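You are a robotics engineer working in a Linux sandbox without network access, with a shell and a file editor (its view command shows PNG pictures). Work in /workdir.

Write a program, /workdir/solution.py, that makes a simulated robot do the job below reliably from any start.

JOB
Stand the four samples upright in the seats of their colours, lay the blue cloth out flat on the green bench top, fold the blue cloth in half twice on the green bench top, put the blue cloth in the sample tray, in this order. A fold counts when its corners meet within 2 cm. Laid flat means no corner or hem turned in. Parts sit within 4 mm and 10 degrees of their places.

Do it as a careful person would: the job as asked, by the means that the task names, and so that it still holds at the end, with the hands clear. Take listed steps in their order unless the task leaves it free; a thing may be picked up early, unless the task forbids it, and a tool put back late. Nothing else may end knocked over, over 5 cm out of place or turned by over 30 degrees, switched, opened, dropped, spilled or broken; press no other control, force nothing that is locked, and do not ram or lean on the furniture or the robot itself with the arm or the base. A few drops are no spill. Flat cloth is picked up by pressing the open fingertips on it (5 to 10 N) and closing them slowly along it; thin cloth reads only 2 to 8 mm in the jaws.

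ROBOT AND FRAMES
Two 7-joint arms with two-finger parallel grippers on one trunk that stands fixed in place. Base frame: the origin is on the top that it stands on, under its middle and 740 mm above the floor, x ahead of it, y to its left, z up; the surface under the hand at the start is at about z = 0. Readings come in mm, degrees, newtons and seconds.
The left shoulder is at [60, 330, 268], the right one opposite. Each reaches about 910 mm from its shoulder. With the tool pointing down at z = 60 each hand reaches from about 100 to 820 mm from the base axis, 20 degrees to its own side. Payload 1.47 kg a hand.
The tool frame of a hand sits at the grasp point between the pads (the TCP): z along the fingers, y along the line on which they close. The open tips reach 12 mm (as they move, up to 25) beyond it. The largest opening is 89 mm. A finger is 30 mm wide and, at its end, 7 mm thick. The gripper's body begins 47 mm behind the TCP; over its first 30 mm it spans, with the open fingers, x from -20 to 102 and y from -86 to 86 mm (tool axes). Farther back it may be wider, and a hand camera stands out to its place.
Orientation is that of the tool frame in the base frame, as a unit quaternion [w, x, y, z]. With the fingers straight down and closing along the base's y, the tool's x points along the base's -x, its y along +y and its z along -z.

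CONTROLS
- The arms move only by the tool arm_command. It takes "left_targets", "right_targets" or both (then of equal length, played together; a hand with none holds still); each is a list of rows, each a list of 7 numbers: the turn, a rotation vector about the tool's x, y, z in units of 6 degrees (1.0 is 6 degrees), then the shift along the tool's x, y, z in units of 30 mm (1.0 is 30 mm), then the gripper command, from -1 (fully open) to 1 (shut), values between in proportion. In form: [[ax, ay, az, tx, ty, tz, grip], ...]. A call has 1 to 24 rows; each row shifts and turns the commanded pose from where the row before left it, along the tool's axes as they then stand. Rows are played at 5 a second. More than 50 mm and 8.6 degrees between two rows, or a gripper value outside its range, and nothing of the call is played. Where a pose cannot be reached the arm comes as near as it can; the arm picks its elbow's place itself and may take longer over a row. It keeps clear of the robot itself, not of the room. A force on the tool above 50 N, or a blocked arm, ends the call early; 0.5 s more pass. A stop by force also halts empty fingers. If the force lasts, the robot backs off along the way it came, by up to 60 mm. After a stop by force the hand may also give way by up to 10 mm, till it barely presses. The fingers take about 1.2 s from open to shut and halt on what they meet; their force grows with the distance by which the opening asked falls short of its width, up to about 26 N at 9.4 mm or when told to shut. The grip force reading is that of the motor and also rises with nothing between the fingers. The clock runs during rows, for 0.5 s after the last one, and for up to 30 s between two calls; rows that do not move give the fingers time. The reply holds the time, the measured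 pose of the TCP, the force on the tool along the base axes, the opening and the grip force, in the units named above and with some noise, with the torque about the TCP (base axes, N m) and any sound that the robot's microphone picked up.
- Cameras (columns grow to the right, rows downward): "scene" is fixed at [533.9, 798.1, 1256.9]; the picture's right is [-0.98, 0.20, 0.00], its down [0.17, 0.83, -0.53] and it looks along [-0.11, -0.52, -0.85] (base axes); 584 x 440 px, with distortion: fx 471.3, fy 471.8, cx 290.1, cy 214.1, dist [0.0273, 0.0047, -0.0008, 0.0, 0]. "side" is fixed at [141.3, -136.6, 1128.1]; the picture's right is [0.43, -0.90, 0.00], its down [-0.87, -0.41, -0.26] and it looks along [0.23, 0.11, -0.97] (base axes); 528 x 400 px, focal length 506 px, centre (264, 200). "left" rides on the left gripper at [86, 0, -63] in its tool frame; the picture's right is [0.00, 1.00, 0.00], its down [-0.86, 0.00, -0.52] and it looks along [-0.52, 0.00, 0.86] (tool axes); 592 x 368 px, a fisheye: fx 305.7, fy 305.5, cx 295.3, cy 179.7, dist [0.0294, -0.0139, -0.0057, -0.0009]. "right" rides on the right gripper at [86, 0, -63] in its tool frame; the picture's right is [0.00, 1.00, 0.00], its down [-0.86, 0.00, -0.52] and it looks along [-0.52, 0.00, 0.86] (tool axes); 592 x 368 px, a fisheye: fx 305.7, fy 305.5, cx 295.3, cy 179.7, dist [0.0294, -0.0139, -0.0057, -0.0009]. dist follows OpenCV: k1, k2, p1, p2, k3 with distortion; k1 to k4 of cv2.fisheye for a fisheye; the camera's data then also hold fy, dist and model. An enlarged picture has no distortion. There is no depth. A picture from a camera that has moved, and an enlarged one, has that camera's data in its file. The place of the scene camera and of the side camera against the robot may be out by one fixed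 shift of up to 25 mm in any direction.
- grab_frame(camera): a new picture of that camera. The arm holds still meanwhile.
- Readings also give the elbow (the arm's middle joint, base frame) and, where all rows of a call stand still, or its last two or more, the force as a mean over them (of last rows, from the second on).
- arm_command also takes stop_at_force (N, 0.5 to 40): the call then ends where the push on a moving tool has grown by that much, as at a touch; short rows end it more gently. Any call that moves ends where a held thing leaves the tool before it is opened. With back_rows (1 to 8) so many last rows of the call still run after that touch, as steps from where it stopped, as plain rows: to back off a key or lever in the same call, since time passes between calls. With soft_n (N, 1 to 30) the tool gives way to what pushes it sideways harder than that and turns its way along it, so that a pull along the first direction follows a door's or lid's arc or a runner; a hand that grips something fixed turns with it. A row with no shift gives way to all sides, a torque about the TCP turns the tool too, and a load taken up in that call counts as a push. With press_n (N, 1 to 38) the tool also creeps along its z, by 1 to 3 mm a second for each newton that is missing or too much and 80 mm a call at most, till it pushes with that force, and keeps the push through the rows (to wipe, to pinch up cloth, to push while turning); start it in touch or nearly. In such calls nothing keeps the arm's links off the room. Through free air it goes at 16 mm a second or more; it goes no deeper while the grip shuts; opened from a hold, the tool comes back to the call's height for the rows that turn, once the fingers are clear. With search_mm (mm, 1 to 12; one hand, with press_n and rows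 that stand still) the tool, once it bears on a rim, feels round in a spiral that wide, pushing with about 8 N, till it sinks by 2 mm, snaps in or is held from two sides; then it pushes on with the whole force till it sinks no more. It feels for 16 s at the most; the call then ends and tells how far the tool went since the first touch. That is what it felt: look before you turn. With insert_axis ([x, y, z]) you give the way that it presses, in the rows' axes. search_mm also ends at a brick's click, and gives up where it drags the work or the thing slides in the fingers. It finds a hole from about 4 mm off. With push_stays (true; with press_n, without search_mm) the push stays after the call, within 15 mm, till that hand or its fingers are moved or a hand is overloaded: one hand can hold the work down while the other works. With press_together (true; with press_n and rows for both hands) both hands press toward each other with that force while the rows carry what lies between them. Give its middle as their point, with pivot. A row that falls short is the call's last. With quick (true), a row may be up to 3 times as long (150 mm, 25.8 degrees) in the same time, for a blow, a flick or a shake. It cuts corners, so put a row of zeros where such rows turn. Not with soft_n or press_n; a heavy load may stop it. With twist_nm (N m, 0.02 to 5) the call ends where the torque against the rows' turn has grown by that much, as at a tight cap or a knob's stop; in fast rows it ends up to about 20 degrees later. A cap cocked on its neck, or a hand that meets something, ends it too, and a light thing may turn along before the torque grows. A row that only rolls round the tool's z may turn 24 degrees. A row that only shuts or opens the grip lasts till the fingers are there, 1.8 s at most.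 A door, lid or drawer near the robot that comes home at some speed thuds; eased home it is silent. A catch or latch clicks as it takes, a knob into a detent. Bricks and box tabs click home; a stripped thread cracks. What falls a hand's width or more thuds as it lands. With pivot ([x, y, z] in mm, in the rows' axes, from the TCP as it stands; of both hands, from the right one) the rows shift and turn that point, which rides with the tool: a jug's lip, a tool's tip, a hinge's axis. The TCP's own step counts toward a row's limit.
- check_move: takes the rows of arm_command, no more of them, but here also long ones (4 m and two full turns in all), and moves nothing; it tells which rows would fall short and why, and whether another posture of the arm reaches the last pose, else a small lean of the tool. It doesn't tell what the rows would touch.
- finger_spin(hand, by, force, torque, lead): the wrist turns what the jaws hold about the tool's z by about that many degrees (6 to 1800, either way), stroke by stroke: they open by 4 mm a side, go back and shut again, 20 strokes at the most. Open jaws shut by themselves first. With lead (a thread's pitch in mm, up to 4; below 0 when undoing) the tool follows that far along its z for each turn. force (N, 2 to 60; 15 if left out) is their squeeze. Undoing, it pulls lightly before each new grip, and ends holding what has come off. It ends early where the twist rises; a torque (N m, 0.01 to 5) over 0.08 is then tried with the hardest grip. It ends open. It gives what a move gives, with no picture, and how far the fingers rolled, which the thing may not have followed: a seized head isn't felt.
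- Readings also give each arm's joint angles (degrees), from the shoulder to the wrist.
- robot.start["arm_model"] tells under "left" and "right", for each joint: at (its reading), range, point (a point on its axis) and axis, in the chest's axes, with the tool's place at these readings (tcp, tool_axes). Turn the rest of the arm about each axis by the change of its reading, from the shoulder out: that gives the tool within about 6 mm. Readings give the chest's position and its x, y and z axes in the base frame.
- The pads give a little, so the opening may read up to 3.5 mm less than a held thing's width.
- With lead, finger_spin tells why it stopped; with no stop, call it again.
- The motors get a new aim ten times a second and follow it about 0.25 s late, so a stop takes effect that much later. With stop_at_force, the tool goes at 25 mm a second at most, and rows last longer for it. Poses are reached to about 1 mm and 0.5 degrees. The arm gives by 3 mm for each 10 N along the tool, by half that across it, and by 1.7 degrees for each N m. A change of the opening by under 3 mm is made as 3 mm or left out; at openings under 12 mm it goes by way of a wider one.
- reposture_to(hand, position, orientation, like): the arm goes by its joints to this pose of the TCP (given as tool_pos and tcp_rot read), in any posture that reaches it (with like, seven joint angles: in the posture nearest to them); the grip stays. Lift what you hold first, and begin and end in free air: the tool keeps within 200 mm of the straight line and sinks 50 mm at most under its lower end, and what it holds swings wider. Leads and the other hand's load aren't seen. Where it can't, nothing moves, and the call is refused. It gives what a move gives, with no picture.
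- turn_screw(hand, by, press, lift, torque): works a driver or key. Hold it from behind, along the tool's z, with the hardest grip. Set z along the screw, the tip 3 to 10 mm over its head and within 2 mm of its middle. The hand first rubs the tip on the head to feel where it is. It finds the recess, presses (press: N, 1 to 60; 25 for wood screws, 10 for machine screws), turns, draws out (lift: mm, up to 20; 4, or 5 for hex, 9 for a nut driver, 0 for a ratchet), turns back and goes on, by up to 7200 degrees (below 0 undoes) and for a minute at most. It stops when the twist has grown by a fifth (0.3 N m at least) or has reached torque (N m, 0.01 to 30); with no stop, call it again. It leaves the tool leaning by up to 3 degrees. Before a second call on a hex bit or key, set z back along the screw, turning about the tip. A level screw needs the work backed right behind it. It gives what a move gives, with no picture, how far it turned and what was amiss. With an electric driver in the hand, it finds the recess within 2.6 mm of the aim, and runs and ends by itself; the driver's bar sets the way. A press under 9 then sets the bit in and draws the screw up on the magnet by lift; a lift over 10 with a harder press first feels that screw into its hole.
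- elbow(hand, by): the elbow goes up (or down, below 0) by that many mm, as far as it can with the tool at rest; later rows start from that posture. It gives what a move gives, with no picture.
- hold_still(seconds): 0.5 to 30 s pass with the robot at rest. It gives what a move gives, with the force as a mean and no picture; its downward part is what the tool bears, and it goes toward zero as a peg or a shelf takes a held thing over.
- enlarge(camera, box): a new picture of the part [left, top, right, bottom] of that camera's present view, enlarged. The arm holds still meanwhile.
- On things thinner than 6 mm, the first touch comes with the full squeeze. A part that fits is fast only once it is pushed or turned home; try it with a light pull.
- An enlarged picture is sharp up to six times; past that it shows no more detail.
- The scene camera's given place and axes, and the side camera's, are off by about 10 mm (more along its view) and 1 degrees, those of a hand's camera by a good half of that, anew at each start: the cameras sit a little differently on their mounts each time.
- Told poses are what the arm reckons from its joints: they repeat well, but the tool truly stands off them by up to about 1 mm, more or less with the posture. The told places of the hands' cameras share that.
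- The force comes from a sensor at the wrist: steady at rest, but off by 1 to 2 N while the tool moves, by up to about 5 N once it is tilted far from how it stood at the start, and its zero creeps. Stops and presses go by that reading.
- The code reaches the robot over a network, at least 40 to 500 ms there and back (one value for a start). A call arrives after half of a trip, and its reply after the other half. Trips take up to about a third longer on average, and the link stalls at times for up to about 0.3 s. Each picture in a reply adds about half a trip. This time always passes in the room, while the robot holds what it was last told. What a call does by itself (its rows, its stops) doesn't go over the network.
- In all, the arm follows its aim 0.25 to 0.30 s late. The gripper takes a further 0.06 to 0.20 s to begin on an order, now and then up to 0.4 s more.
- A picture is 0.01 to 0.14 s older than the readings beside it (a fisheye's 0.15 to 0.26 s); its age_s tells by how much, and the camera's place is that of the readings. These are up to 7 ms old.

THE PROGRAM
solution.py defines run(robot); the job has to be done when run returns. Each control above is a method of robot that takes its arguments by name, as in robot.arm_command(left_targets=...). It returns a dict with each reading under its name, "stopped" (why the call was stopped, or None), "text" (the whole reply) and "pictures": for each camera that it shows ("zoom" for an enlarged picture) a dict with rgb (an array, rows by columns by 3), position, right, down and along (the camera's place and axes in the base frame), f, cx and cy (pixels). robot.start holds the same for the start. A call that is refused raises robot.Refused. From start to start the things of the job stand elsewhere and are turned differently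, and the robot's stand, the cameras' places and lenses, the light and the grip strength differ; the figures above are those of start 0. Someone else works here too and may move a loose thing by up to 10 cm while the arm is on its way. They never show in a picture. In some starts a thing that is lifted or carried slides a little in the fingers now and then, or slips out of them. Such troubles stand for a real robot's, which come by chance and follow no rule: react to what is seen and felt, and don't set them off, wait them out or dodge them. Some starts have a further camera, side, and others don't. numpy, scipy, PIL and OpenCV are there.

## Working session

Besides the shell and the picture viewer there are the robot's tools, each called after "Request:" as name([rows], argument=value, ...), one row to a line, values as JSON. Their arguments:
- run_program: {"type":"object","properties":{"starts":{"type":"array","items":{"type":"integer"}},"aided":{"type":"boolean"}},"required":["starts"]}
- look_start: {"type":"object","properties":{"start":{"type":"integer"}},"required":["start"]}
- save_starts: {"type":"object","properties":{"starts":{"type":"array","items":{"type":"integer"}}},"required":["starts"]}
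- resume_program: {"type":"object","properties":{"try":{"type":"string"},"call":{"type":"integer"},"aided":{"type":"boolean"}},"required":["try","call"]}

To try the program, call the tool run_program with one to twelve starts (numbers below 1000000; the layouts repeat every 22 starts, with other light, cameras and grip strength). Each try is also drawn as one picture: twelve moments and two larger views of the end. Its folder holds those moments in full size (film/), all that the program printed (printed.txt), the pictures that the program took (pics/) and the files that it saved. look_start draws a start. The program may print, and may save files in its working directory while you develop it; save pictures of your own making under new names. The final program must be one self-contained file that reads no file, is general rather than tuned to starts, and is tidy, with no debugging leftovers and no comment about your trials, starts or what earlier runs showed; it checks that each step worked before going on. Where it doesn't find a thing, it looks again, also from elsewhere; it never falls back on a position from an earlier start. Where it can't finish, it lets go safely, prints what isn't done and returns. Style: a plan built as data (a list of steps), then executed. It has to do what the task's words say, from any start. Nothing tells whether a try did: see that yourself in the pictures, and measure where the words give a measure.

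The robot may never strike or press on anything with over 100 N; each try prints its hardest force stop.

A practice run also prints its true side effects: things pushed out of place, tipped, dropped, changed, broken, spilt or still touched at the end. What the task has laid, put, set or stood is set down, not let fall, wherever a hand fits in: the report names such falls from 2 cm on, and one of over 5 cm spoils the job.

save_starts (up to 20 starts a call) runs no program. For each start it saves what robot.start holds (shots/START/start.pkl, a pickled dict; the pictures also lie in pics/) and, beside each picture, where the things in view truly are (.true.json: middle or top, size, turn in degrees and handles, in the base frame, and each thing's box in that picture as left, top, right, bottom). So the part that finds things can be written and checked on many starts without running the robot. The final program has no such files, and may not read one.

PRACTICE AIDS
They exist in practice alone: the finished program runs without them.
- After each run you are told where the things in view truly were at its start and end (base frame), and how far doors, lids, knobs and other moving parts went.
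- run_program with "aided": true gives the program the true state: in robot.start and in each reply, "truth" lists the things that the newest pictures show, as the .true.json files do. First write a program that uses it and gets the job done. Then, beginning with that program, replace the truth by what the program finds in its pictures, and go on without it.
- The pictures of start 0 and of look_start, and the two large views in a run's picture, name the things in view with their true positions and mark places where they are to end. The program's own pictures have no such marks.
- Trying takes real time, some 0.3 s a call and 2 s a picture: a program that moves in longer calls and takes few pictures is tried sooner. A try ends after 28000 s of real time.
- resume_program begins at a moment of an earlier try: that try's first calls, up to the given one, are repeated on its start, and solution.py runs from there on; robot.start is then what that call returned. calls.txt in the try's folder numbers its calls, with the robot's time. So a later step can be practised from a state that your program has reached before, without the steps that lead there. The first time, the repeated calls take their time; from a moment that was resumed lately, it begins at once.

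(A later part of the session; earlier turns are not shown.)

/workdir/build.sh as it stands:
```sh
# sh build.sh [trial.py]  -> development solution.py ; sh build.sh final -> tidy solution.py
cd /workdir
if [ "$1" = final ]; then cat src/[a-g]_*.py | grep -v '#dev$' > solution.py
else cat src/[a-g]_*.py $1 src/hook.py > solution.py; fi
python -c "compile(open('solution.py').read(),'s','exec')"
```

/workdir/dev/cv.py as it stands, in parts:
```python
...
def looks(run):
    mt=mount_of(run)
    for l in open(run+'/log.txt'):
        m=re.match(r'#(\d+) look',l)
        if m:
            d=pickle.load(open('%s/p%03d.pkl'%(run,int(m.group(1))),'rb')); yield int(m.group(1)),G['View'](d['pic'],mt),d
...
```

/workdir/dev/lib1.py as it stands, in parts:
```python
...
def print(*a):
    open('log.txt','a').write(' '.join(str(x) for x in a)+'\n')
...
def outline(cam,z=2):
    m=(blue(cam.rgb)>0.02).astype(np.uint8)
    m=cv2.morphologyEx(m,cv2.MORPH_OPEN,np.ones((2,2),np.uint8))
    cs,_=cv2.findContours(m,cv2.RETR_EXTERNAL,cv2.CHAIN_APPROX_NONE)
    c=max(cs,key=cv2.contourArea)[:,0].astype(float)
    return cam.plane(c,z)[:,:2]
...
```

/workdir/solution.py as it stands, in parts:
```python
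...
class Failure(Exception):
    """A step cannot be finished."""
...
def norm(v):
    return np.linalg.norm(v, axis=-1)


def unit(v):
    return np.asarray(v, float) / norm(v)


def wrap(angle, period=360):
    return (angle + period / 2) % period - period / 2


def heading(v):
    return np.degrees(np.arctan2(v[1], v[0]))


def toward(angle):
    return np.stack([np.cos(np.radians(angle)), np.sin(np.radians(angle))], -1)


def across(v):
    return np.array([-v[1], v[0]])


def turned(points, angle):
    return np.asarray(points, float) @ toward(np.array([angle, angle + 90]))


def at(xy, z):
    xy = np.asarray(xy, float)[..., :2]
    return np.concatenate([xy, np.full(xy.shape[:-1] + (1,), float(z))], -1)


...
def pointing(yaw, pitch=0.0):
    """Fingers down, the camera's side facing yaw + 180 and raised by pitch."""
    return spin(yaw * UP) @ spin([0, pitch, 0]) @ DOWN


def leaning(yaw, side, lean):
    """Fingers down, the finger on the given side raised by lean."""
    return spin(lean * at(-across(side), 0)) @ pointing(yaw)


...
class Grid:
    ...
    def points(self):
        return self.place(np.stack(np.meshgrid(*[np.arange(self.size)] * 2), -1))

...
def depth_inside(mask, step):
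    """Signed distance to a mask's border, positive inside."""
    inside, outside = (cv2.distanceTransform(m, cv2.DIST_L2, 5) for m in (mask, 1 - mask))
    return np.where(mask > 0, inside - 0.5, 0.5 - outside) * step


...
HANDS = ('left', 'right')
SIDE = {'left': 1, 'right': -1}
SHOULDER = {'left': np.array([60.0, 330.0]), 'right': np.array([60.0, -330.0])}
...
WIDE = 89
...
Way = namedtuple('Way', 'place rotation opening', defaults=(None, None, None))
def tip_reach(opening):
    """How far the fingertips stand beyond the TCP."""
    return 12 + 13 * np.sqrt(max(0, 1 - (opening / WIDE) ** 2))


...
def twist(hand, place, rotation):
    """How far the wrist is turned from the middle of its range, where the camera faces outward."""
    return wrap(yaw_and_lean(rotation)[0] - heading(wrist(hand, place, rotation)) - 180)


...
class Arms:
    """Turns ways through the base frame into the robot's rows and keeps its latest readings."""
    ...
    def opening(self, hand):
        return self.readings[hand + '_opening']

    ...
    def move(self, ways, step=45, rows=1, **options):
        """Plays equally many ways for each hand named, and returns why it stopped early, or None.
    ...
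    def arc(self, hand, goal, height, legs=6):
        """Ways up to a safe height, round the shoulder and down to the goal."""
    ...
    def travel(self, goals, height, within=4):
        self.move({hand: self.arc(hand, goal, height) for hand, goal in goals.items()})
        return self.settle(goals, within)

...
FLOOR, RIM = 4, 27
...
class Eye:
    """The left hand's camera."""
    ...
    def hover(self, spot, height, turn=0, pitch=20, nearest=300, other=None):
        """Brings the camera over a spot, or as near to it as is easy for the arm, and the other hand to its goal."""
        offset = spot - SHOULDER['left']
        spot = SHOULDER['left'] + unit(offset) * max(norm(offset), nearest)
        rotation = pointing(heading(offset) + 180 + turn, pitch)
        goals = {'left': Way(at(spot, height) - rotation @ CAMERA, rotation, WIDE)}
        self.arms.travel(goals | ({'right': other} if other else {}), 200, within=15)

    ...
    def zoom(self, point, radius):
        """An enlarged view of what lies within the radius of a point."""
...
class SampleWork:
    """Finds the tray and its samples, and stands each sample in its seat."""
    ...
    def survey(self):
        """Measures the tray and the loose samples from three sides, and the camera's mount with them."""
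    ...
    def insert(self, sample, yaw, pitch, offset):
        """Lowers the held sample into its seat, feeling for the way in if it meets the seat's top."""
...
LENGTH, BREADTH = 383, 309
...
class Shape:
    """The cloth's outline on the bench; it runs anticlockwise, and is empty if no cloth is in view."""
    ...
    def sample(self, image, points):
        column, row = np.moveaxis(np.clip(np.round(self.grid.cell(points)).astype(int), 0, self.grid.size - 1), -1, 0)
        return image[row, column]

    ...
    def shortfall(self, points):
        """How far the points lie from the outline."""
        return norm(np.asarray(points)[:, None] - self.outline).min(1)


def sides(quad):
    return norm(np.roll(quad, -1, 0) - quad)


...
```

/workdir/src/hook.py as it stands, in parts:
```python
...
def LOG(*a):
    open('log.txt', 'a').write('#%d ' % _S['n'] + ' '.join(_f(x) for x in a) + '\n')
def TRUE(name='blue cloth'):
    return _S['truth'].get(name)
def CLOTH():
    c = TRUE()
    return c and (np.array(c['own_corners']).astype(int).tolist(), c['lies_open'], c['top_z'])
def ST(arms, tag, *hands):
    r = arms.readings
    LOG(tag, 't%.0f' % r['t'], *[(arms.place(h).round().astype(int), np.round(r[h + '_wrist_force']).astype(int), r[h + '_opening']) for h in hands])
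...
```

View /workdir/v/m.png

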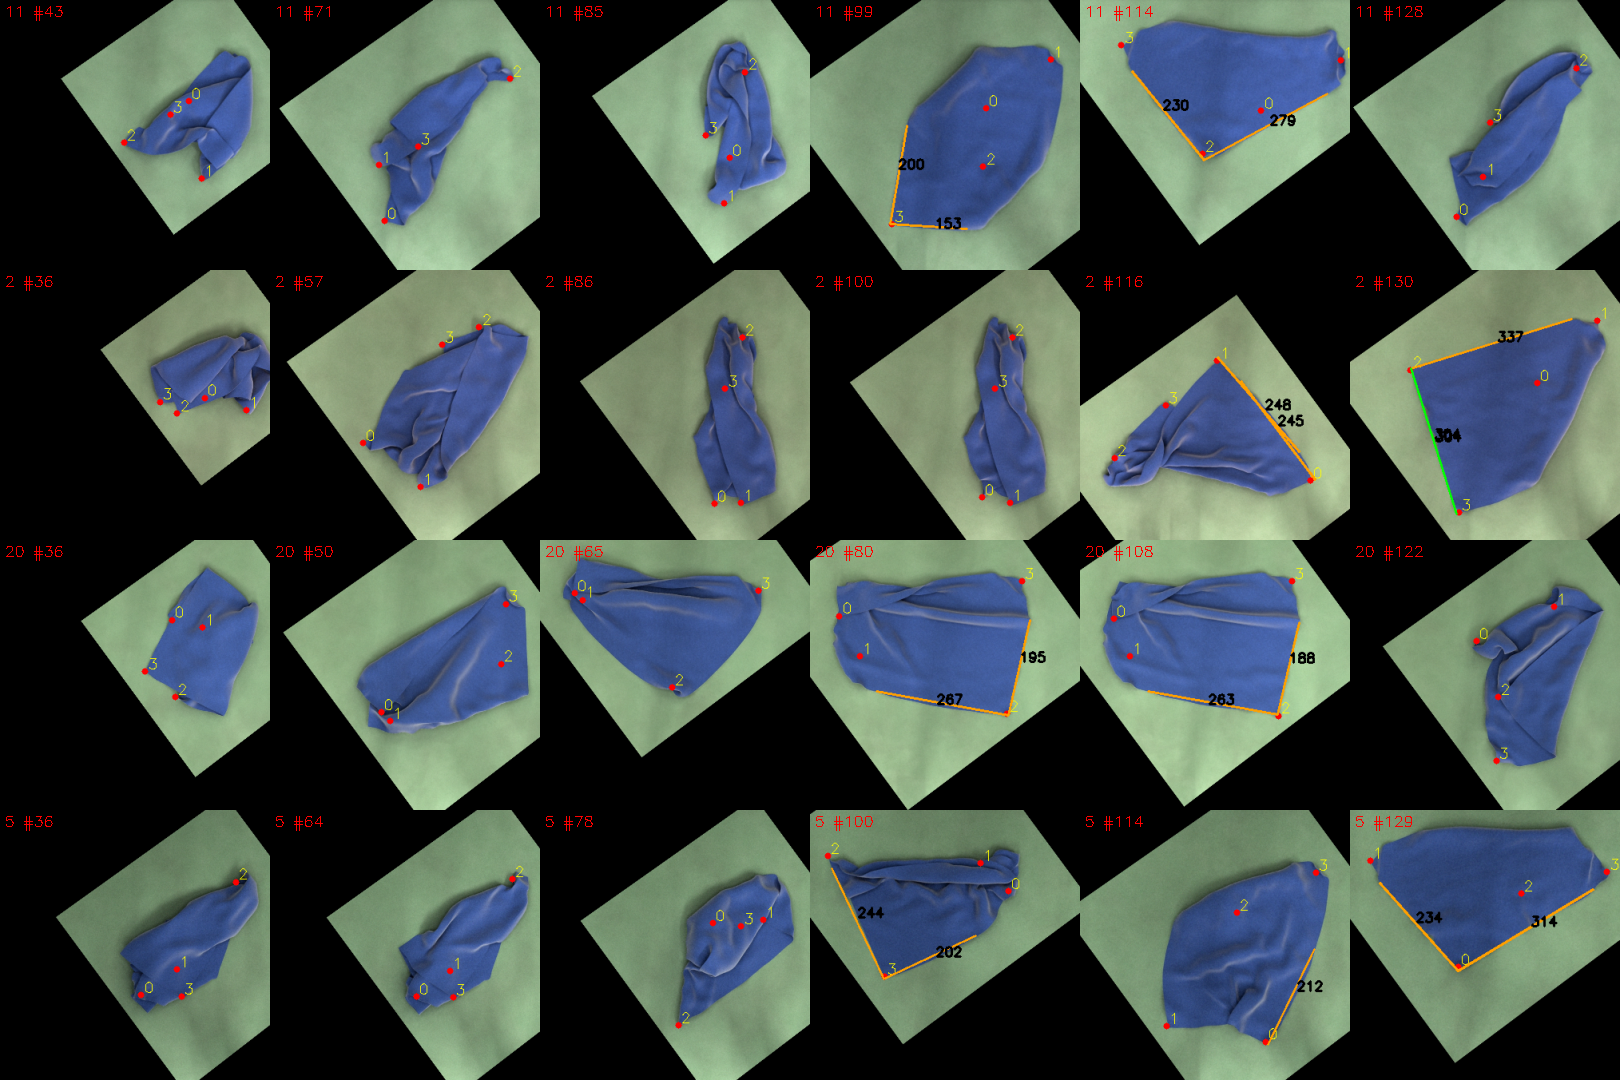

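```bash
cd /workdir && cat > src/f_cloth.py <<'E'


# ---------------------------------------------------------------- handling the cloth

PARK = {hand: Way(np.array([300, 480 * side, 330]), pointing(180 + 30 * side), WIDE) for hand, side in SIDE.items()}
LANE = 120

# The inner pad stands still at a spot, depth inside the edge, while the outer one closes on it from a width away.
Spot = namedtuple('Spot', 'place inward yaw', defaults=(None,))
Pinch = namedtuple('Pinch', 'depth width lean force least')
TOP_LAYER = Pinch(58, 50, (0, 0), 7, 1.2)
ONE_HEM = Pinch(33, 37, (0, 0), 6, 1.2)
TWO_HEMS = Pinch(48, 56, (3, 6), 8, 2.7)
FOUR_HEMS = Pinch(58, 66, (5, 8), 9, 4.9)

# the way that the edge is carried; the fingers land short of the opposite edge, at a height, open,
# then pin the cloth behind the landing and stroke the edge out
Fold = namedtuple('Fold', 'way pinch short height opening pin stroke size')
FOLDS = {1: Fold((1, 0), ONE_HEM, 26, 32, 24, 28, 64, (LENGTH / 2, BREADTH)),
         2: Fold((0, 1), TWO_HEMS, 44, 35, 40, 15, 70, (LENGTH / 2, BREADTH / 2))}
FOLD_ARC = ((0.1, 0.25), (0.3, 0.7), (0.5, 0.97), (0.62, 0.94), (0.74, 0.84), (0.85, 0.66), (0.94, 0.4), (0.985, 0.18))


def pad_way(spot, opening, z, lean=0):
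    """The hand with its inner pad on a spot and its fingertips at the level z."""
    rotation = leaning(spot.yaw, spot.inward, lean)
    middle = at(spot.place - spot.inward * max(opening, 2) / 2, z)
    return Way(middle - rotation[:, 2] * tip_reach(opening), rotation, opening)


def with_yaws(spots, stops, turn=0):
    """Turns each hand the one of its two ways round that spares the wrists and keeps the cameras apart.

    The hands go on from the spots to the stops, further turned by turn.
    """
    def strain(yaws):
        twists = [np.unwrap([twist(hand, at(spots[hand].place, 0), pointing(yaw)),
                             *(twist(hand, at(stop, 0), pointing(yaw + turn)) for stop in stops[hand])], period=360)
                  for hand, yaw in yaws.items()]
        total = sum(np.abs(some).max() + 5 * max(0, np.abs(some).max() - 160) for some in twists)
        if len(spots) == 2:
            line = spots['left'].place - spots['right'].place
            facing = sum(max(0, SIDE[hand] * toward(yaw) @ unit(line)) for hand, yaw in yaws.items())
            total += 20 * max(0, 150 + 45 * facing + 20 * (facing > 1.2) - norm(line))
        return total

    choices = product(*([heading(spot.inward) + 90, heading(spot.inward) - 90] for spot in spots.values()))
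    yaws = min((dict(zip(spots, choice)) for choice in choices), key=strain)
    return {hand: spot._replace(yaw=yaws[hand]) for hand, spot in spots.items()}


def reach_lack(hand, place):
    """How far a place on the bench lies outside the ring that a hand reaches."""
    radius = norm(place[..., :2] - SHOULDER[hand])
    return np.maximum(0, np.maximum(215 - radius, radius - 700))


def share_out(*spots):
    """Gives two spots to the hands so that both are reached and the arms stay apart."""
    def cost(pair):
        left, right = (np.linspace(SHOULDER[hand], spot.place, 20) for hand, spot in pair.items())
        return 3 * sum(reach_lack(hand, spot.place) for hand, spot in pair.items()) - norm(left[:, None] - right).min()

    return min((dict(zip(HANDS, pair)) for pair in (spots, spots[::-1])), key=cost)


def tip_spot(corner):
    return Spot(corner.place + TOP_LAYER.depth * corner.inward, corner.inward)


def hem_spots(hem):
    along = unit(hem.ends[1] - hem.ends[0])
    spots = []
    for end, cornered, sense in zip(hem.ends, hem.cornered, (1, -1)):
        place = end + sense * along * (16 if cornered else 20)
        bow = (hem.points[norm(hem.points - place).argmin()] - place) @ across(along) * (not cornered)
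        spots.append(Spot(place + (ONE_HEM.depth + bow) * across(along), across(along)))
    return share_out(*spots)


def ordered(quad, way):
    """A quad's corners, anticlockwise, from the edge that lies farthest back along a way."""
    return np.roll(quad, -np.argmin((quad + np.roll(quad, -1, 0)) @ way), 0)


class ClothWork:
    """Spreads the cloth, folds it and carries it."""

    def __init__(self, arms, eye):
        self.arms, self.eye = arms, eye
        self.shape = None
        self.tail = None

    def look(self, level=2):
        """Takes the hands off and looks at the cloth from above."""
        for spot in ([330, -40], [250, -60], [400, 60]):
            self.eye.hover(np.array(spot), 690, pitch=28, other=PARK['right'])
            shape = Shape(self.eye.look(), level)
            if shape.spread:
                middle, radius = cv2.minEnclosingCircle(shape.outline.astype(np.float32))
                self.shape = Shape(self.eye.zoom(at(middle, level), radius + 25), level)
                LOG('look', self.shape.spread, CLOTH())  #dev
                return self.shape
        raise Failure('the cloth was not found')

    def holding(self, hand):
        return TOP_LAYER.least <= self.arms.opening(hand) < 10

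    def approach(self, goals):
        """Brings hands over the cloth, and an idle one out of their way: whether they got there."""
        idle = {hand: PARK[hand] for hand in HANDS if hand not in goals and not self.holding(hand)}
        return self.arms.travel(goals | idle, 95) < 12

    def pinch(self, spots, how):
        """Presses the fingertips on the cloth and closes them: the hands that did not get enough of it."""
        arms = self.arms
        if not self.approach({hand: pad_way(spot, how.width, 70, how.lean[0]) for hand, spot in spots.items()}):
            return list(spots)
        arms.move({hand: [pad_way(spot, how.width, 5, how.lean[0])] for hand, spot in spots.items()})
        arms.move({hand: [Way()] for hand in spots}, rows=3, press_n=how.force)
        ways = {hand: [] for hand in spots}
        for part, hand in product(np.linspace(0, 1, 7)[1:], spots):
            way = pad_way(spots[hand], how.width * (1 - part), 0, np.interp(part ** 2, (0, 1), how.lean))
            ways[hand].append(way._replace(place=at(way.place, arms.place(hand)[2])))
        arms.move(ways, press_n=how.force)
        arms.move({hand: [Way()] for hand in spots})
        ST(arms, 'pinched', *spots)  #dev
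        return [hand for hand in spots if not how.least <= arms.opening(hand) < 10]

    def take(self, spots, how):
        """Pinches the cloth at the spots, more widely where that fails at first; lets go if it still does."""
        missing = spots
        for wider in (0, 6, 12):
            moved = {hand: spot._replace(place=spot.place + wider * spot.inward) for hand, spot in missing.items()}
            missing = {hand: spots[hand] for hand in self.pinch(moved, how._replace(width=how.width + wider))}
            if not missing:
                return True
            self.let_go({hand: spot.inward for hand, spot in (spots if wider == 12 else missing).items()}, how.width)
        return False

    def let_go(self, inwards, width):
        """Opens the fingers on the bench, the inner ones at rest, and lifts the hands."""
        arms = self.arms
        places = {hand: arms.place(hand) - at(inward * width / 2, 0) for hand, inward in inwards.items()}
        arms.move({hand: [Way(place, opening=width)] for hand, place in places.items()}, rows=5)
        arms.move({hand: [Way(at(place, max(place[2], 100)))] for hand, place in places.items()})

    def stroke(self, spots, length):
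        """Pins the cloth at the spots with one finger, and strokes it outward with the other."""
        arms, lean = self.arms, 2.5
        above = {hand: Way(at(spot.place, 70), leaning(spot.yaw, -spot.inward, lean), 0) for hand, spot in spots.items()}
        if not self.approach(above):
            return
        arms.move({hand: [Way(at(spot.place, 34))] for hand, spot in spots.items()})
        arms.move({hand: [Way()] for hand in spots}, rows=3, press_n=4)
        arms.move({hand: [Way(arms.place(hand) + at(-spot.inward * gap / 2, tip_reach(gap) - tip_reach(0)
                                                    + gap / 2 * np.radians(lean)), opening=gap)
                          for gap in np.linspace(0, length, 9)[1:]] for hand, spot in spots.items()}, press_n=4)
        arms.move({hand: [Way(at(arms.place(hand), 100))] for hand in spots})

    def follow(self, ways, step):
        """Plays ways with the cloth in hand, to their end even if it slips out: whether it stayed."""
        for slips in range(3):
            if not self.arms.move(ways, step):
                return not slips and all(map(self.holding, ways))
            ways = self.arms.ahead
        return False

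    def drag(self, spot):
        """Hangs the cloth from one spot and draws it out along the bench."""
        start, end = np.array([165, 60]), np.array([525, -275])
        turn = wrap(heading(start - end) - heading(spot.inward), 180)
        spot = with_yaws({'right': spot}, {'right': [start, end]}, turn)['right']
        if self.take({'right': spot}, TOP_LAYER):
            path = [at(spot.place, 150), at((spot.place + start) / 2 + [40, 0], 380), at(start, 510),
                    *(at(start + part * (end - start), z) for part, z in ((0.15, 430), (0.85, 60), (1, 30)))]
            self.follow({'right': [Way(p, pointing(spot.yaw + turn * min(k / 2, 1))) for k, p in enumerate(path)]}, 40)
            ST(self.arms, 'dragged', 'right')  #dev
            self.let_go({'right': turned(spot.inward, turn)}, TOP_LAYER.width)
            self.tail = unit(start - end)

    def stretch(self, middle):
        """Draws the hands apart until the cloth between them is taut: their distance then."""
        arms = self.arms
        arms.move({hand: [Way(middle + [0, SIDE[hand] * 230, 0])] for hand in HANDS}, step=5, stop_at_force=3)
        ST(arms, 'stretched', *HANDS)  #dev
        return norm(arms.place('left') - arms.place('right')) - 6

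    def lay(self, spots, how):
        """Hangs the cloth from two spots, stretched unless they lie on one hem, and lays it along the lane."""
        arms, slack = self.arms, how is TOP_LAYER
        line = spots['left'].place - spots['right'].place
        turn, lane = wrap(90 - heading(line)), {'left': LANE, 'right': LANE - norm(line)}
        tail = np.array([np.sign(turned(self.shape.body.mean(0) - spots['left'].place, turn)[0]), 0])
        spots = with_yaws(spots, {hand: [(x, lane[hand]) for x in (370, 190, 370, 560)] for hand in HANDS}, turn)
        if not self.take(spots, how):
            return
        middle, span = (spots['left'].place + spots['right'].place) / 2, norm(line)
        goal = np.array([370, LANE - max(span, 380 * slack) / 2])
        self.follow({hand: [Way(at(middle + part * (goal - middle) + SIDE[hand] * turned(line, part * turn) / 2, z),
                                pointing(spots[hand].yaw + part * turn))
                            for part, z in ((0, 90), (0.25, 220), (0.5, 320), (0.75, 390), (1, 410))]
                     for hand in HANDS}, 40)
        if slack and all(map(self.holding, HANDS)):
            span = self.stretch(at(goal, 410))
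        lane['right'] = LANE - span
        near = 60 + np.sqrt(max(0, 215 ** 2 - (lane['right'] - SHOULDER['right'][1]) ** 2))
        first, last = (max(near, 140), 540 - 30 * slack) if tail[0] < 0 else (580, max(near, 205 + 50 * slack))
        path = [(first + part * (last - first), z) for part, z in ((0, 410), (0.14, 365), (0.87, 60), (1, 30))]
        self.follow({hand: [Way(np.array([x, lane[hand], z])) for x, z in path] for hand in HANDS}, 33)
        ST(arms, 'laid', *HANDS)  #dev
        self.let_go({hand: turned(spot.inward, turn) for hand, spot in spots.items()}, how.width + 4)
        self.tail = tail

    def heap_spot(self):
        """A spot well inside the heap that is easy to reach."""
        shape = self.shape
        depth = shape.sample(depth_inside(shape.mask, shape.grid.step), shape.body)
        awkward = reach_lack('right', shape.body) + np.maximum(0, 150 - norm(shape.body))
        place = shape.body[np.argmax(np.minimum(depth, 35) + 0.3 * shape.body[:, 0] - 2 * awkward)]
        inward = across(unit(place - SHOULDER['right']))
        return Spot(place + TOP_LAYER.width / 2 * inward, inward)

    def open_further(self, stuck):
        """One move that opens the cloth: by a hem if one shows, else by two far tips, else by one."""
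        shape, tail = self.shape, self.tail
        if tail is None or not shape.corners:
            return self.drag(self.heap_spot())

        def merit(hem):
            whole = all(hem.cornered) and min(abs(hem.length - np.array([BREADTH, LENGTH]))) < 20
            return whole * 200 + min(hem.length, 309 - whole * (hem.length - 309)) + sum(hem.ends) @ tail / 20

        hems = [hem for hem in shape.hems() if 228 < hem.length < LENGTH + 20]
        tip = max(shape.corners, key=lambda corner: corner.place @ tail - 0.3 * corner.far_angle)
        others = [corner for corner in shape.corners if norm(tip_spot(corner).place - tip_spot(tip).place) > 200]
        if hems and not stuck:
            hem = max(hems, key=merit)
            LOG('HEM', hem.length, hem.cornered, near_truth(hem.ends[0]), near_truth(hem.ends[1]))  #dev
            self.lay(hem_spots(hem), ONE_HEM)
        elif others and not stuck:
            other = max(others, key=lambda corner: min(norm(corner.place - tip.place), 400) - corner.far_angle)
            LOG('ENDS', norm(other.place - tip.place), near_truth(tip.place), near_truth(other.place))  #dev
            self.lay(share_out(tip_spot(tip), tip_spot(other)), TOP_LAYER)
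        else:
            LOG('DRAG', near_truth(tip.place))  #dev
            self.drag(tip_spot(tip))

    def smooth_corner(self, quad, index):
        inward = unit(unit(quad[index - 1] - quad[index]) + unit(quad[index - 3] - quad[index]))
        hand = 'left' if quad[index][1] > quad[:, 1].mean() else 'right'
        self.stroke(with_yaws({hand: Spot(quad[index] + 62 * inward, inward)}, {hand: []}), 78)

    def spread(self):
        """Works on the cloth until it lies flat along the lane, with all its corners out."""
        best, idle, strokes = 0, 0, 0
        for _ in range(MOVES):
            shape = self.look()
            if shape.spread > 0.9:
                quad = ordered(shape.quad(), (1, 0))
                lack = shape.shortfall(quad)
                bow = shape.shortfall(np.linspace(quad, np.roll(quad, -1, 0), 12)[1:-1].reshape(-1, 2)).max()
                LOG('quad', sides(quad), lack, bow, [near_truth(q) for q in quad], heading(quad[1] - quad[0]))  #dev
                square = max(abs(sides(quad) - [BREADTH, LENGTH] * 2)) < 14 and bow < 12
                if square and abs(heading(quad[0] - quad[1]) - 90) < 15:
                    if max(lack) < 8:
                        return
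                    if max(lack) < 35 and strokes < 2:
                        strokes += 1
                        for index in np.flatnonzero(lack >= 8):
                            self.smooth_corner(quad, index)
                        continue
            best, idle = (shape.spread, 0) if shape.spread > min(best + 0.03, 0.85) or idle == 2 else (best, idle + 1)
            strokes = 0
            self.open_further(stuck=idle == 2)
        raise Failure('the cloth does not lie flat')

    def fold(self, number):
        """Carries one edge over on to the opposite one: whether the cloth then has the right size."""
        fold, arms = FOLDS[number], self.arms
        first, second, *opposite = ordered(self.shape.quad(), fold.way)
        along, far_along = unit(second - first), unit(opposite[0] - opposite[1])
        half = norm(second - first) / 2 - 15
        spots = share_out(*(Spot((first + second) / 2 + side * half * along + fold.pinch.depth * across(along),
                                 across(along)) for side in (-1, 1)))
        ends = {hand: np.mean(opposite, 0) - fold.short * across(far_along)
                + np.sign((spot.place - (first + second) / 2) @ along) * half * far_along for hand, spot in spots.items()}
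        spots = with_yaws(spots, {hand: [end] for hand, end in ends.items()})
        if not self.take(spots, fold.pinch):
            return False
        radius = np.mean([norm(ends[hand] - spot.place) for hand, spot in spots.items()]) / 2
        path = [*((part, 26 + rise * radius) for part, rise in FOLD_ARC), (1, fold.height)]
        held = self.follow({hand: [Way(at(spot.place + part * (ends[hand] - spot.place), z), pointing(spot.yaw))
                                   for part, z in path] for hand, spot in spots.items()}, 20)
        ST(arms, 'folded', *HANDS)  #dev
        inward = -across(far_along)
        self.let_go({hand: inward for hand in HANDS}, fold.opening)
        if held:
            self.stroke({hand: Spot(ends[hand] + fold.pin * inward, inward, spots[hand].yaw) for hand in HANDS}, fold.stroke)
        shape = self.look()
        quad = ordered(shape.quad(), (0, 1))
        LOG('FOLD', number, sides(quad), shape.shortfall(quad), GAPS(number))  #dev
        return held and max(abs(sides(quad) - fold.size * 2)) < 14

    def carry(self, tray):
        """Hangs the folded cloth from its four corners and lays it on the tray's floor."""
        arms = self.arms
        first, corner, *_ = ordered(self.shape.quad(), (-1, 0))
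        along = unit(corner - first)
        spot = Spot(corner - 25 * along + FOUR_HEMS.depth * across(along), across(along))
        middle = self.shape.quad().mean(0)

        def placing(yaw):
            turn = yaw + 90 - heading(spot.inward)
            return tray.origin + turned(spot.place - middle, turn), toward(yaw + 90), turn

        def awkward(yaw):
            end, back, _ = placing(yaw)
            return reach_lack('left', end) + reach_lack('left', end + 150 * back) / 2 + 10 * (yaw != tray.yaw)

        end, back, turn = placing(min((tray.yaw, tray.yaw + 180), key=awkward))
        swing = heading(end - SHOULDER['left']) - heading(spot.place - SHOULDER['left'])
        turn = swing + wrap(turn - swing)
        spot = with_yaws({'left': spot}, {'left': [end, end + 150 * back]}, turn)['left']
        if not self.take({'left': spot}, FOUR_HEMS):
            return False
        self.follow({'left': [Way(at(spot.place + 52 * spot.inward, 130), pointing(spot.yaw)),
                              Way(at(spot.place + 138 * spot.inward, 240)), Way(at(spot.place + 138 * spot.inward, 290))]}, 20)
        ST(arms, 'hangs', 'left')  #dev
        self.follow({'left': arms.arc('left', Way(at(end + 160 * back, 290), pointing(spot.yaw + turn)), 290)}, 25)
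        held = self.follow({'left': [Way(at(end + run * back, FLOOR + z))
                                     for run, z in ((160, 225), (138, 172), (43, 86), (0, 34))]}, 15)
        ST(arms, 'in tray', 'left')  #dev
        self.let_go({'left': back}, FOUR_HEMS.width - 2)
        return held
E
cat >> src/hook.py <<'E'
def near_truth(p):
    if not TRUE(): return ''
    C=np.array(TRUE()['own_corners'])[:,:2]; d=norm(C-p); return '%d@%d'%(d.argmin(),d.min())
def GAPS(n):
    if not TRUE(): return ''
    C=np.array(TRUE()['own_corners'])
    if n==2: return np.array([norm(C[i]-C[j]) for i,j in combinations(range(4),2)]).round().astype(int)
    return min(([C[a]-C[b],C[c]-C[d]] for a,b,c,d in((0,1,3,2),(0,3,1,2))),key=lambda g:norm(g).sum())
E
cat > dev/c2.py <<'E'

MOVES=9
def trial(robot):
    arms = Arms(robot); eye = Eye(arms); work = SampleWork(arms, eye); cw=ClothWork(arms,eye)
    arms.move({'left': [Way(at(arms.place('left'), 380))], 'right': [PARK['right']]})
    work.survey()
    cw.spread(); LOG('FLAT')
    if cw.fold(1): cw.fold(2)
E
sh build.sh dev/c2.py && cat > dev/fake.py <<'E'
"""dry run of solution.py's geometry with a fake robot that replays pictures of a run"""
import sys,pickle,glob,os,numpy as np
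from scipy.spatial.transform import Rotation
def load():
    G={}; os.makedirs('/tmp/fk',exist_ok=True); src=open('/workdir/solution.py').read(); os.chdir('/tmp/fk'); open('log.txt','w'); exec(src,G); return G
class Fake:
    Refused=RuntimeError
    def __init__(s): s.start=s.r=dict(pickle.load(open('/workdir/shots/0/start.pkl','rb'))); s.n=0; s.rows=0
    def arm_command(s,**k):
        r=dict(s.r); r['stopped']=None; r['text']=''
        for h in('left','right'):
            rows=k.get(h+'_targets')
            if not rows: continue
            assert 1<=len(rows)<=24
            p=np.array(r[h+'_tool_pos']); R=Rotation.from_quat(np.roll(r[h+'_tcp_rot'],-1))
            for w in rows:
                w=np.array(w); assert np.isfinite(w).all() and np.linalg.norm(w[:3])*6<=8.6 and np.linalg.norm(w[3:6])*30<=50,w
                p=p+R.apply(w[3:6]*30); R=R*Rotation.from_rotvec(w[:3]*6,degrees=True)
            r[h+'_tool_pos']=p.tolist(); r[h+'_tcp_rot']=np.roll(R.as_quat(),1).tolist(); r[h+'_opening']=max(s.thick,(1-w[6])*44.5)
            j=list(r[h+'_joint angles']); j[6]=s.G['twist'](h,p,R.as_matrix())*s.G['SIDE'][h]; r[h+'_joint angles']=j
            s.tw=max(getattr(s,'tw',0),abs(j[6]))
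        r['t']+=len(rows)*0.2+0.8; s.r=r; return r
    thick=5.2
    def hold_still(s,seconds): return s.r
E
python - <<'E'
import sys; sys.path.insert(0,'/workdir/dev'); import cv; from fake import *
L=[(r,x) for r in sorted(glob.glob('/workdir/runs/039_*')) for x in cv.looks(r)]
G=load()
for r,(n,v,d) in L:
    f=Fake(); f.G=G; G['_S']['truth']=d['truth']; arms=G['Arms'](f); cw=G['ClothWork'](arms,None); cw.shape=G['Shape'](v); cw.tail=None if n==22 else np.array([-.8,.6]); cw.open_further(False); print(r[-2:],n,round(f.tw),round(f.r['t']),end=' | ')
d=pickle.load(open('/workdir/runs/012_start0/v1.pkl','rb')); cw.shape=G['Shape'](G['View'](d['pic'])); cw.look=lambda:cw.shape; open('log.txt','w')
cw.fold(1); cw.smooth_corner(G['ordered'](cw.shape.quad(),(1,0)),2)
for p in glob.glob('/workdir/runs/018_start0/v2.pkl'): cw.shape=G['Shape'](G['View'](pickle.load(open(p,'rb'))['pic'])); cw.fold(2)
for p in glob.glob('/workdir/runs/024_start0/v2.pkl'): cw.shape=G['Shape'](G['View'](pickle.load(open(p,'rb'))['pic'])); cw.carry(G['Tray'](np.array([352.,393]),-18))
print(open('log.txt').read())
E
```

```text
11 22 43 25 | 11 43 43 25 | 11 71 101 29 | 11 85 102 30 | 11 99 101 28 | 11 114 149 27 | 11 128 125 27 | t2 22 43 25 | t2 36 53 25 | t2 57 69 28 | t2 86 166 28 | t2 100 152 28 | t2 116 124 27 | t2 130 129 26 | 20 22 43 25 | 20 36 43 25 | 20 50 89 29 | 20 65 135 28 | 20 80 149 28 | 20 108 149 28 | 20 122 114 30 | t5 22 43 25 | t5 36 106 26 | t5 64 112 26 | t5 78 124 31 | t5 100 149 27 | t5 114 113 28 | t5 129 114 24 | Traceback (most recent call last):
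  File "<stdin>", line 9, in <module>
  File "<string>", line 1107, in carry
  File "<string>", line 917, in take
  File "<string>", line 901, in pinch
  File "<string>", line 258, in move
  File "/workdir/dev/fake.py", line 22, in arm_command
    r['t']+=len(rows)*0.2+0.8; s.r=r; return r
            ~~~^^^^^^
TypeError: object of type 'NoneType' has no len()
```

```bash
cd /workdir && sed -i "s/r\['t'\]+=len(rows)\*0.2+0.8/r['t']+=len(k.get('left_targets') or k['right_targets'])*0.2+0.8/" dev/fake.py && python - <<'E'
import sys; sys.path.insert(0,'/workdir/dev'); from fake import *
G=load(); f=Fake(); f.G=G; arms=G['Arms'](f); cw=G['ClothWork'](arms,None)
def sh(p):
    d=pickle.load(open(p,'rb')); G['_S']['truth']={t['name']:t for t in d['truth']}; cw.shape=G['Shape'](G['View'](d['pic']))
sh('/workdir/runs/012_start0/v1.pkl'); cw.look=lambda:cw.shape
cw.fold(1); cw.smooth_corner(G['ordered'](cw.shape.quad(),(1,0)),2)
sh('/workdir/runs/018_start0/v2.pkl'); cw.fold(2)
sh('/workdir/runs/024_start0/v2.pkl'); cw.carry(G['Tray'](np.array([352.,393]),-18))
print(open('log.txt').read(),f.tw)
E
```

```text
#0 pinched t9 ([238,135,29],[0,0,0],5.2) ([231,-139,29],[0,0,0],5.2)
#0 folded t16 ([563,123,32],[0,0,0],5.2) ([557,-151,32],[0,0,0],5.2)
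#0 FOLD 1 [385,307,383,304] [4.8,5.6,4.8,4.8] ([-15.0,-300,-15.0],[-3.0,-311,11.0])
#0 pinched t49 ([572,-117,27],[0,0,0],5.2) ([410,-117,27],[0,0,0],5.2)
#0 folded t54 ([581,100,35],[0,0,0],5.2) ([420,108,35],[0,0,0],5.2)
#0 FOLD 2 [192,305,195,314] [5.5,2.3,4.4,3.3] [299,312,5,13,295,308]
#0 pinched t79 ([549,-40,26],[0,0,0],5.2)
#0 hangs t83 ([407,-27,290],[0,0,0],5.2)
#0 in tray t95 ([392,338,38],[0,0,0],5.2)
 153.50853350067
```

Request:
run_program(starts=[1,3,4,7], aided=true)

```text
start 1: the program ran to its end; ended at 394 s after 187 calls; force stops 0; side effects: none; picture: runs/040_start1/film.png
truly, at the start (base frame, mm): green handle middle [107.0, 534.0, 30.0], turned -170.0 degrees; red runner middle [96.0, 629.0, 20.0], turned -171.0 degrees; brass ferrule middle [184.0, 648.0, 27.0], turned -170.0 degrees; black end cap middle [195.0, 554.0, 16.0], turned -170.0 degrees; blue cloth middle [177.0, -124.0, 20.0], its own corners [[197.0, -102.0, 3.0], [241.0, -237.0, 3.0], [203.0, -192.0, 41.0], [73.0, 0.0, 1.0]], 28% lying open; green bench top top [345.0, 195.0, 0.0], turned -90.0 degrees; sample tray top [151.0, 572.0, 4.0], turned -170.0 degrees; sample tray middle [146.0, 602.0, 14.0], turned -170.0 degrees
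truly, at the end (base frame, mm): green handle middle [107.0, 534.0, 30.0], turned -170.0 degrees; red runner middle [96.0, 629.0, 20.0], turned -171.0 degrees; brass ferrule middle [184.0, 648.0, 27.0], turned -170.0 degrees; black end cap middle [195.0, 554.0, 16.0], turned -170.0 degrees; blue cloth middle [294.0, -77.0, 5.0], its own corners [[265.0, 145.0, 5.0], [444.0, -34.0, 23.0], [239.0, -287.0, 36.0], [328.0, -122.0, 1.0]], 45% lying open; green bench top top [345.0, 195.0, 0.0], turned -90.0 degrees; sample tray top [151.0, 572.0, 4.0], turned -170.0 degrees

start 3: the program ran to its end; ended at 356 s after 170 calls; force stops 0; side effects: none; picture: runs/040_start3/film.png
truly, at the start (base frame, mm): green handle middle [58.0, 554.0, 30.0], turned -161.0 degrees; red runner middle [31.0, 646.0, 20.0], turned -161.0 degrees; brass ferrule middle [114.0, 680.0, 27.0], turned -161.0 degrees; black end cap middle [141.0, 589.0, 16.0], turned -161.0 degrees; blue cloth middle [171.0, -41.0, 23.0], its own corners [[192.0, -47.0, 9.0], [187.0, -146.0, 29.0], [211.0, -95.0, 53.0], [71.0, 73.0, 2.0]], 23% lying open; green bench top top [295.0, 245.0, 0.0], turned -90.0 degrees; sample tray top [95.0, 599.0, 4.0], turned -161.0 degrees; sample tray middle [85.0, 627.0, 14.0], turned -161.0 degrees
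truly, at the end (base frame, mm): green handle middle [58.0, 554.0, 30.0], turned -161.0 degrees; red runner middle [31.0, 646.0, 20.0], turned -161.0 degrees; brass ferrule middle [114.0, 680.0, 27.0], turned -161.0 degrees; black end cap middle [141.0, 589.0, 16.0], turned -161.0 degrees; blue cloth middle [353.0, -40.0, 5.0], its own corners [[248.0, -174.0, 9.0], [450.0, -197.0, 8.0], [460.0, 139.0, 1.0], [227.0, 134.0, 1.0]], 81% lying open; green bench top top [295.0, 245.0, 0.0], turned -90.0 degrees; sample tray top [95.0, 599.0, 4.0], turned -161.0 degrees

start 4: the program ran to its end; ended at 377 s after 157 calls; force stops 0; side effects: none; picture: runs/040_start4/film.png
truly, at the start (base frame, mm): green handle middle [290.0, 652.0, 30.0], turned -87.0 degrees; red runner middle [195.0, 651.0, 20.0], turned -87.0 degrees; brass ferrule middle [184.0, 741.0, 27.0], turned -87.0 degrees; black end cap middle [280.0, 741.0, 16.0], turned -87.0 degrees; blue cloth middle [133.0, -165.0, 22.0], its own corners [[142.0, -166.0, 1.0], [189.0, -252.0, 28.0], [119.0, -257.0, 1.0], [19.0, -88.0, 1.0]], 26% lying open; green bench top top [295.0, 245.0, 0.0], turned -90.0 degrees; sample tray top [257.0, 700.0, 4.0], turned -87.0 degrees; sample tray middle [227.0, 698.0, 14.0], turned -87.0 degrees
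truly, at the end (base frame, mm): green handle middle [290.0, 652.0, 30.0], turned -87.0 degrees; red runner middle [195.0, 651.0, 20.0], turned -87.0 degrees; brass ferrule middle [184.0, 741.0, 27.0], turned -87.0 degrees; black end cap middle [280.0, 741.0, 16.0], turned -87.0 degrees; blue cloth middle [419.0, -168.0, 13.0], its own corners [[349.0, -138.0, 14.0], [368.0, -51.0, 21.0], [391.0, -188.0, 1.0], [477.0, -315.0, 5.0]], 39% lying open; green bench top top [295.0, 245.0, 0.0], turned -90.0 degrees; sample tray top [257.0, 700.0, 4.0], turned -87.0 degrees; sample tray middle [227.0, 698.0, 14.0], turned -87.0 degrees

start 7: the program ran to its end; ended at 333 s after 148 calls; force stops 0; side effects: none; picture: runs/040_start7/film.png
truly, at the start (base frame, mm): green handle middle [239.0, 626.0, 30.0], turned -5.0 degrees; red runner middle [226.0, 532.0, 20.0], turned -5.0 degrees; brass ferrule middle [136.0, 535.0, 27.0], turned -5.0 degrees; black end cap middle [149.0, 629.0, 16.0], turned -5.0 degrees; blue cloth middle [164.0, -154.0, 19.0], its own corners [[159.0, -167.0, 1.0], [194.0, -268.0, 13.0], [179.0, -233.0, 1.0], [24.0, -58.0, 1.0]], 29% lying open; green bench top top [345.0, 195.0, 0.0], turned -90.0 degrees; sample tray top [187.0, 601.0, 4.0], turned -5.0 degrees; sample tray middle [184.0, 571.0, 14.0], turned -5.0 degrees
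truly, at the end (base frame, mm): green handle middle [239.0, 626.0, 30.0], turned -5.0 degrees; red runner middle [226.0, 532.0, 20.0], turned -5.0 degrees; brass ferrule middle [136.0, 535.0, 27.0], turned -5.0 degrees; black end cap middle [149.0, 629.0, 16.0], turned -5.0 degrees; blue cloth middle [355.0, -43.0, 5.0], its own corners [[234.0, -251.0, 7.0], [453.0, -172.0, 1.0], [448.0, 159.0, 1.0], [217.0, 110.0, 1.0]], 70% lying open; green bench top top [345.0, 195.0, 0.0], turned -90.0 degrees; sample tray top [187.0, 601.0, 4.0], turned -5.0 degrees
```

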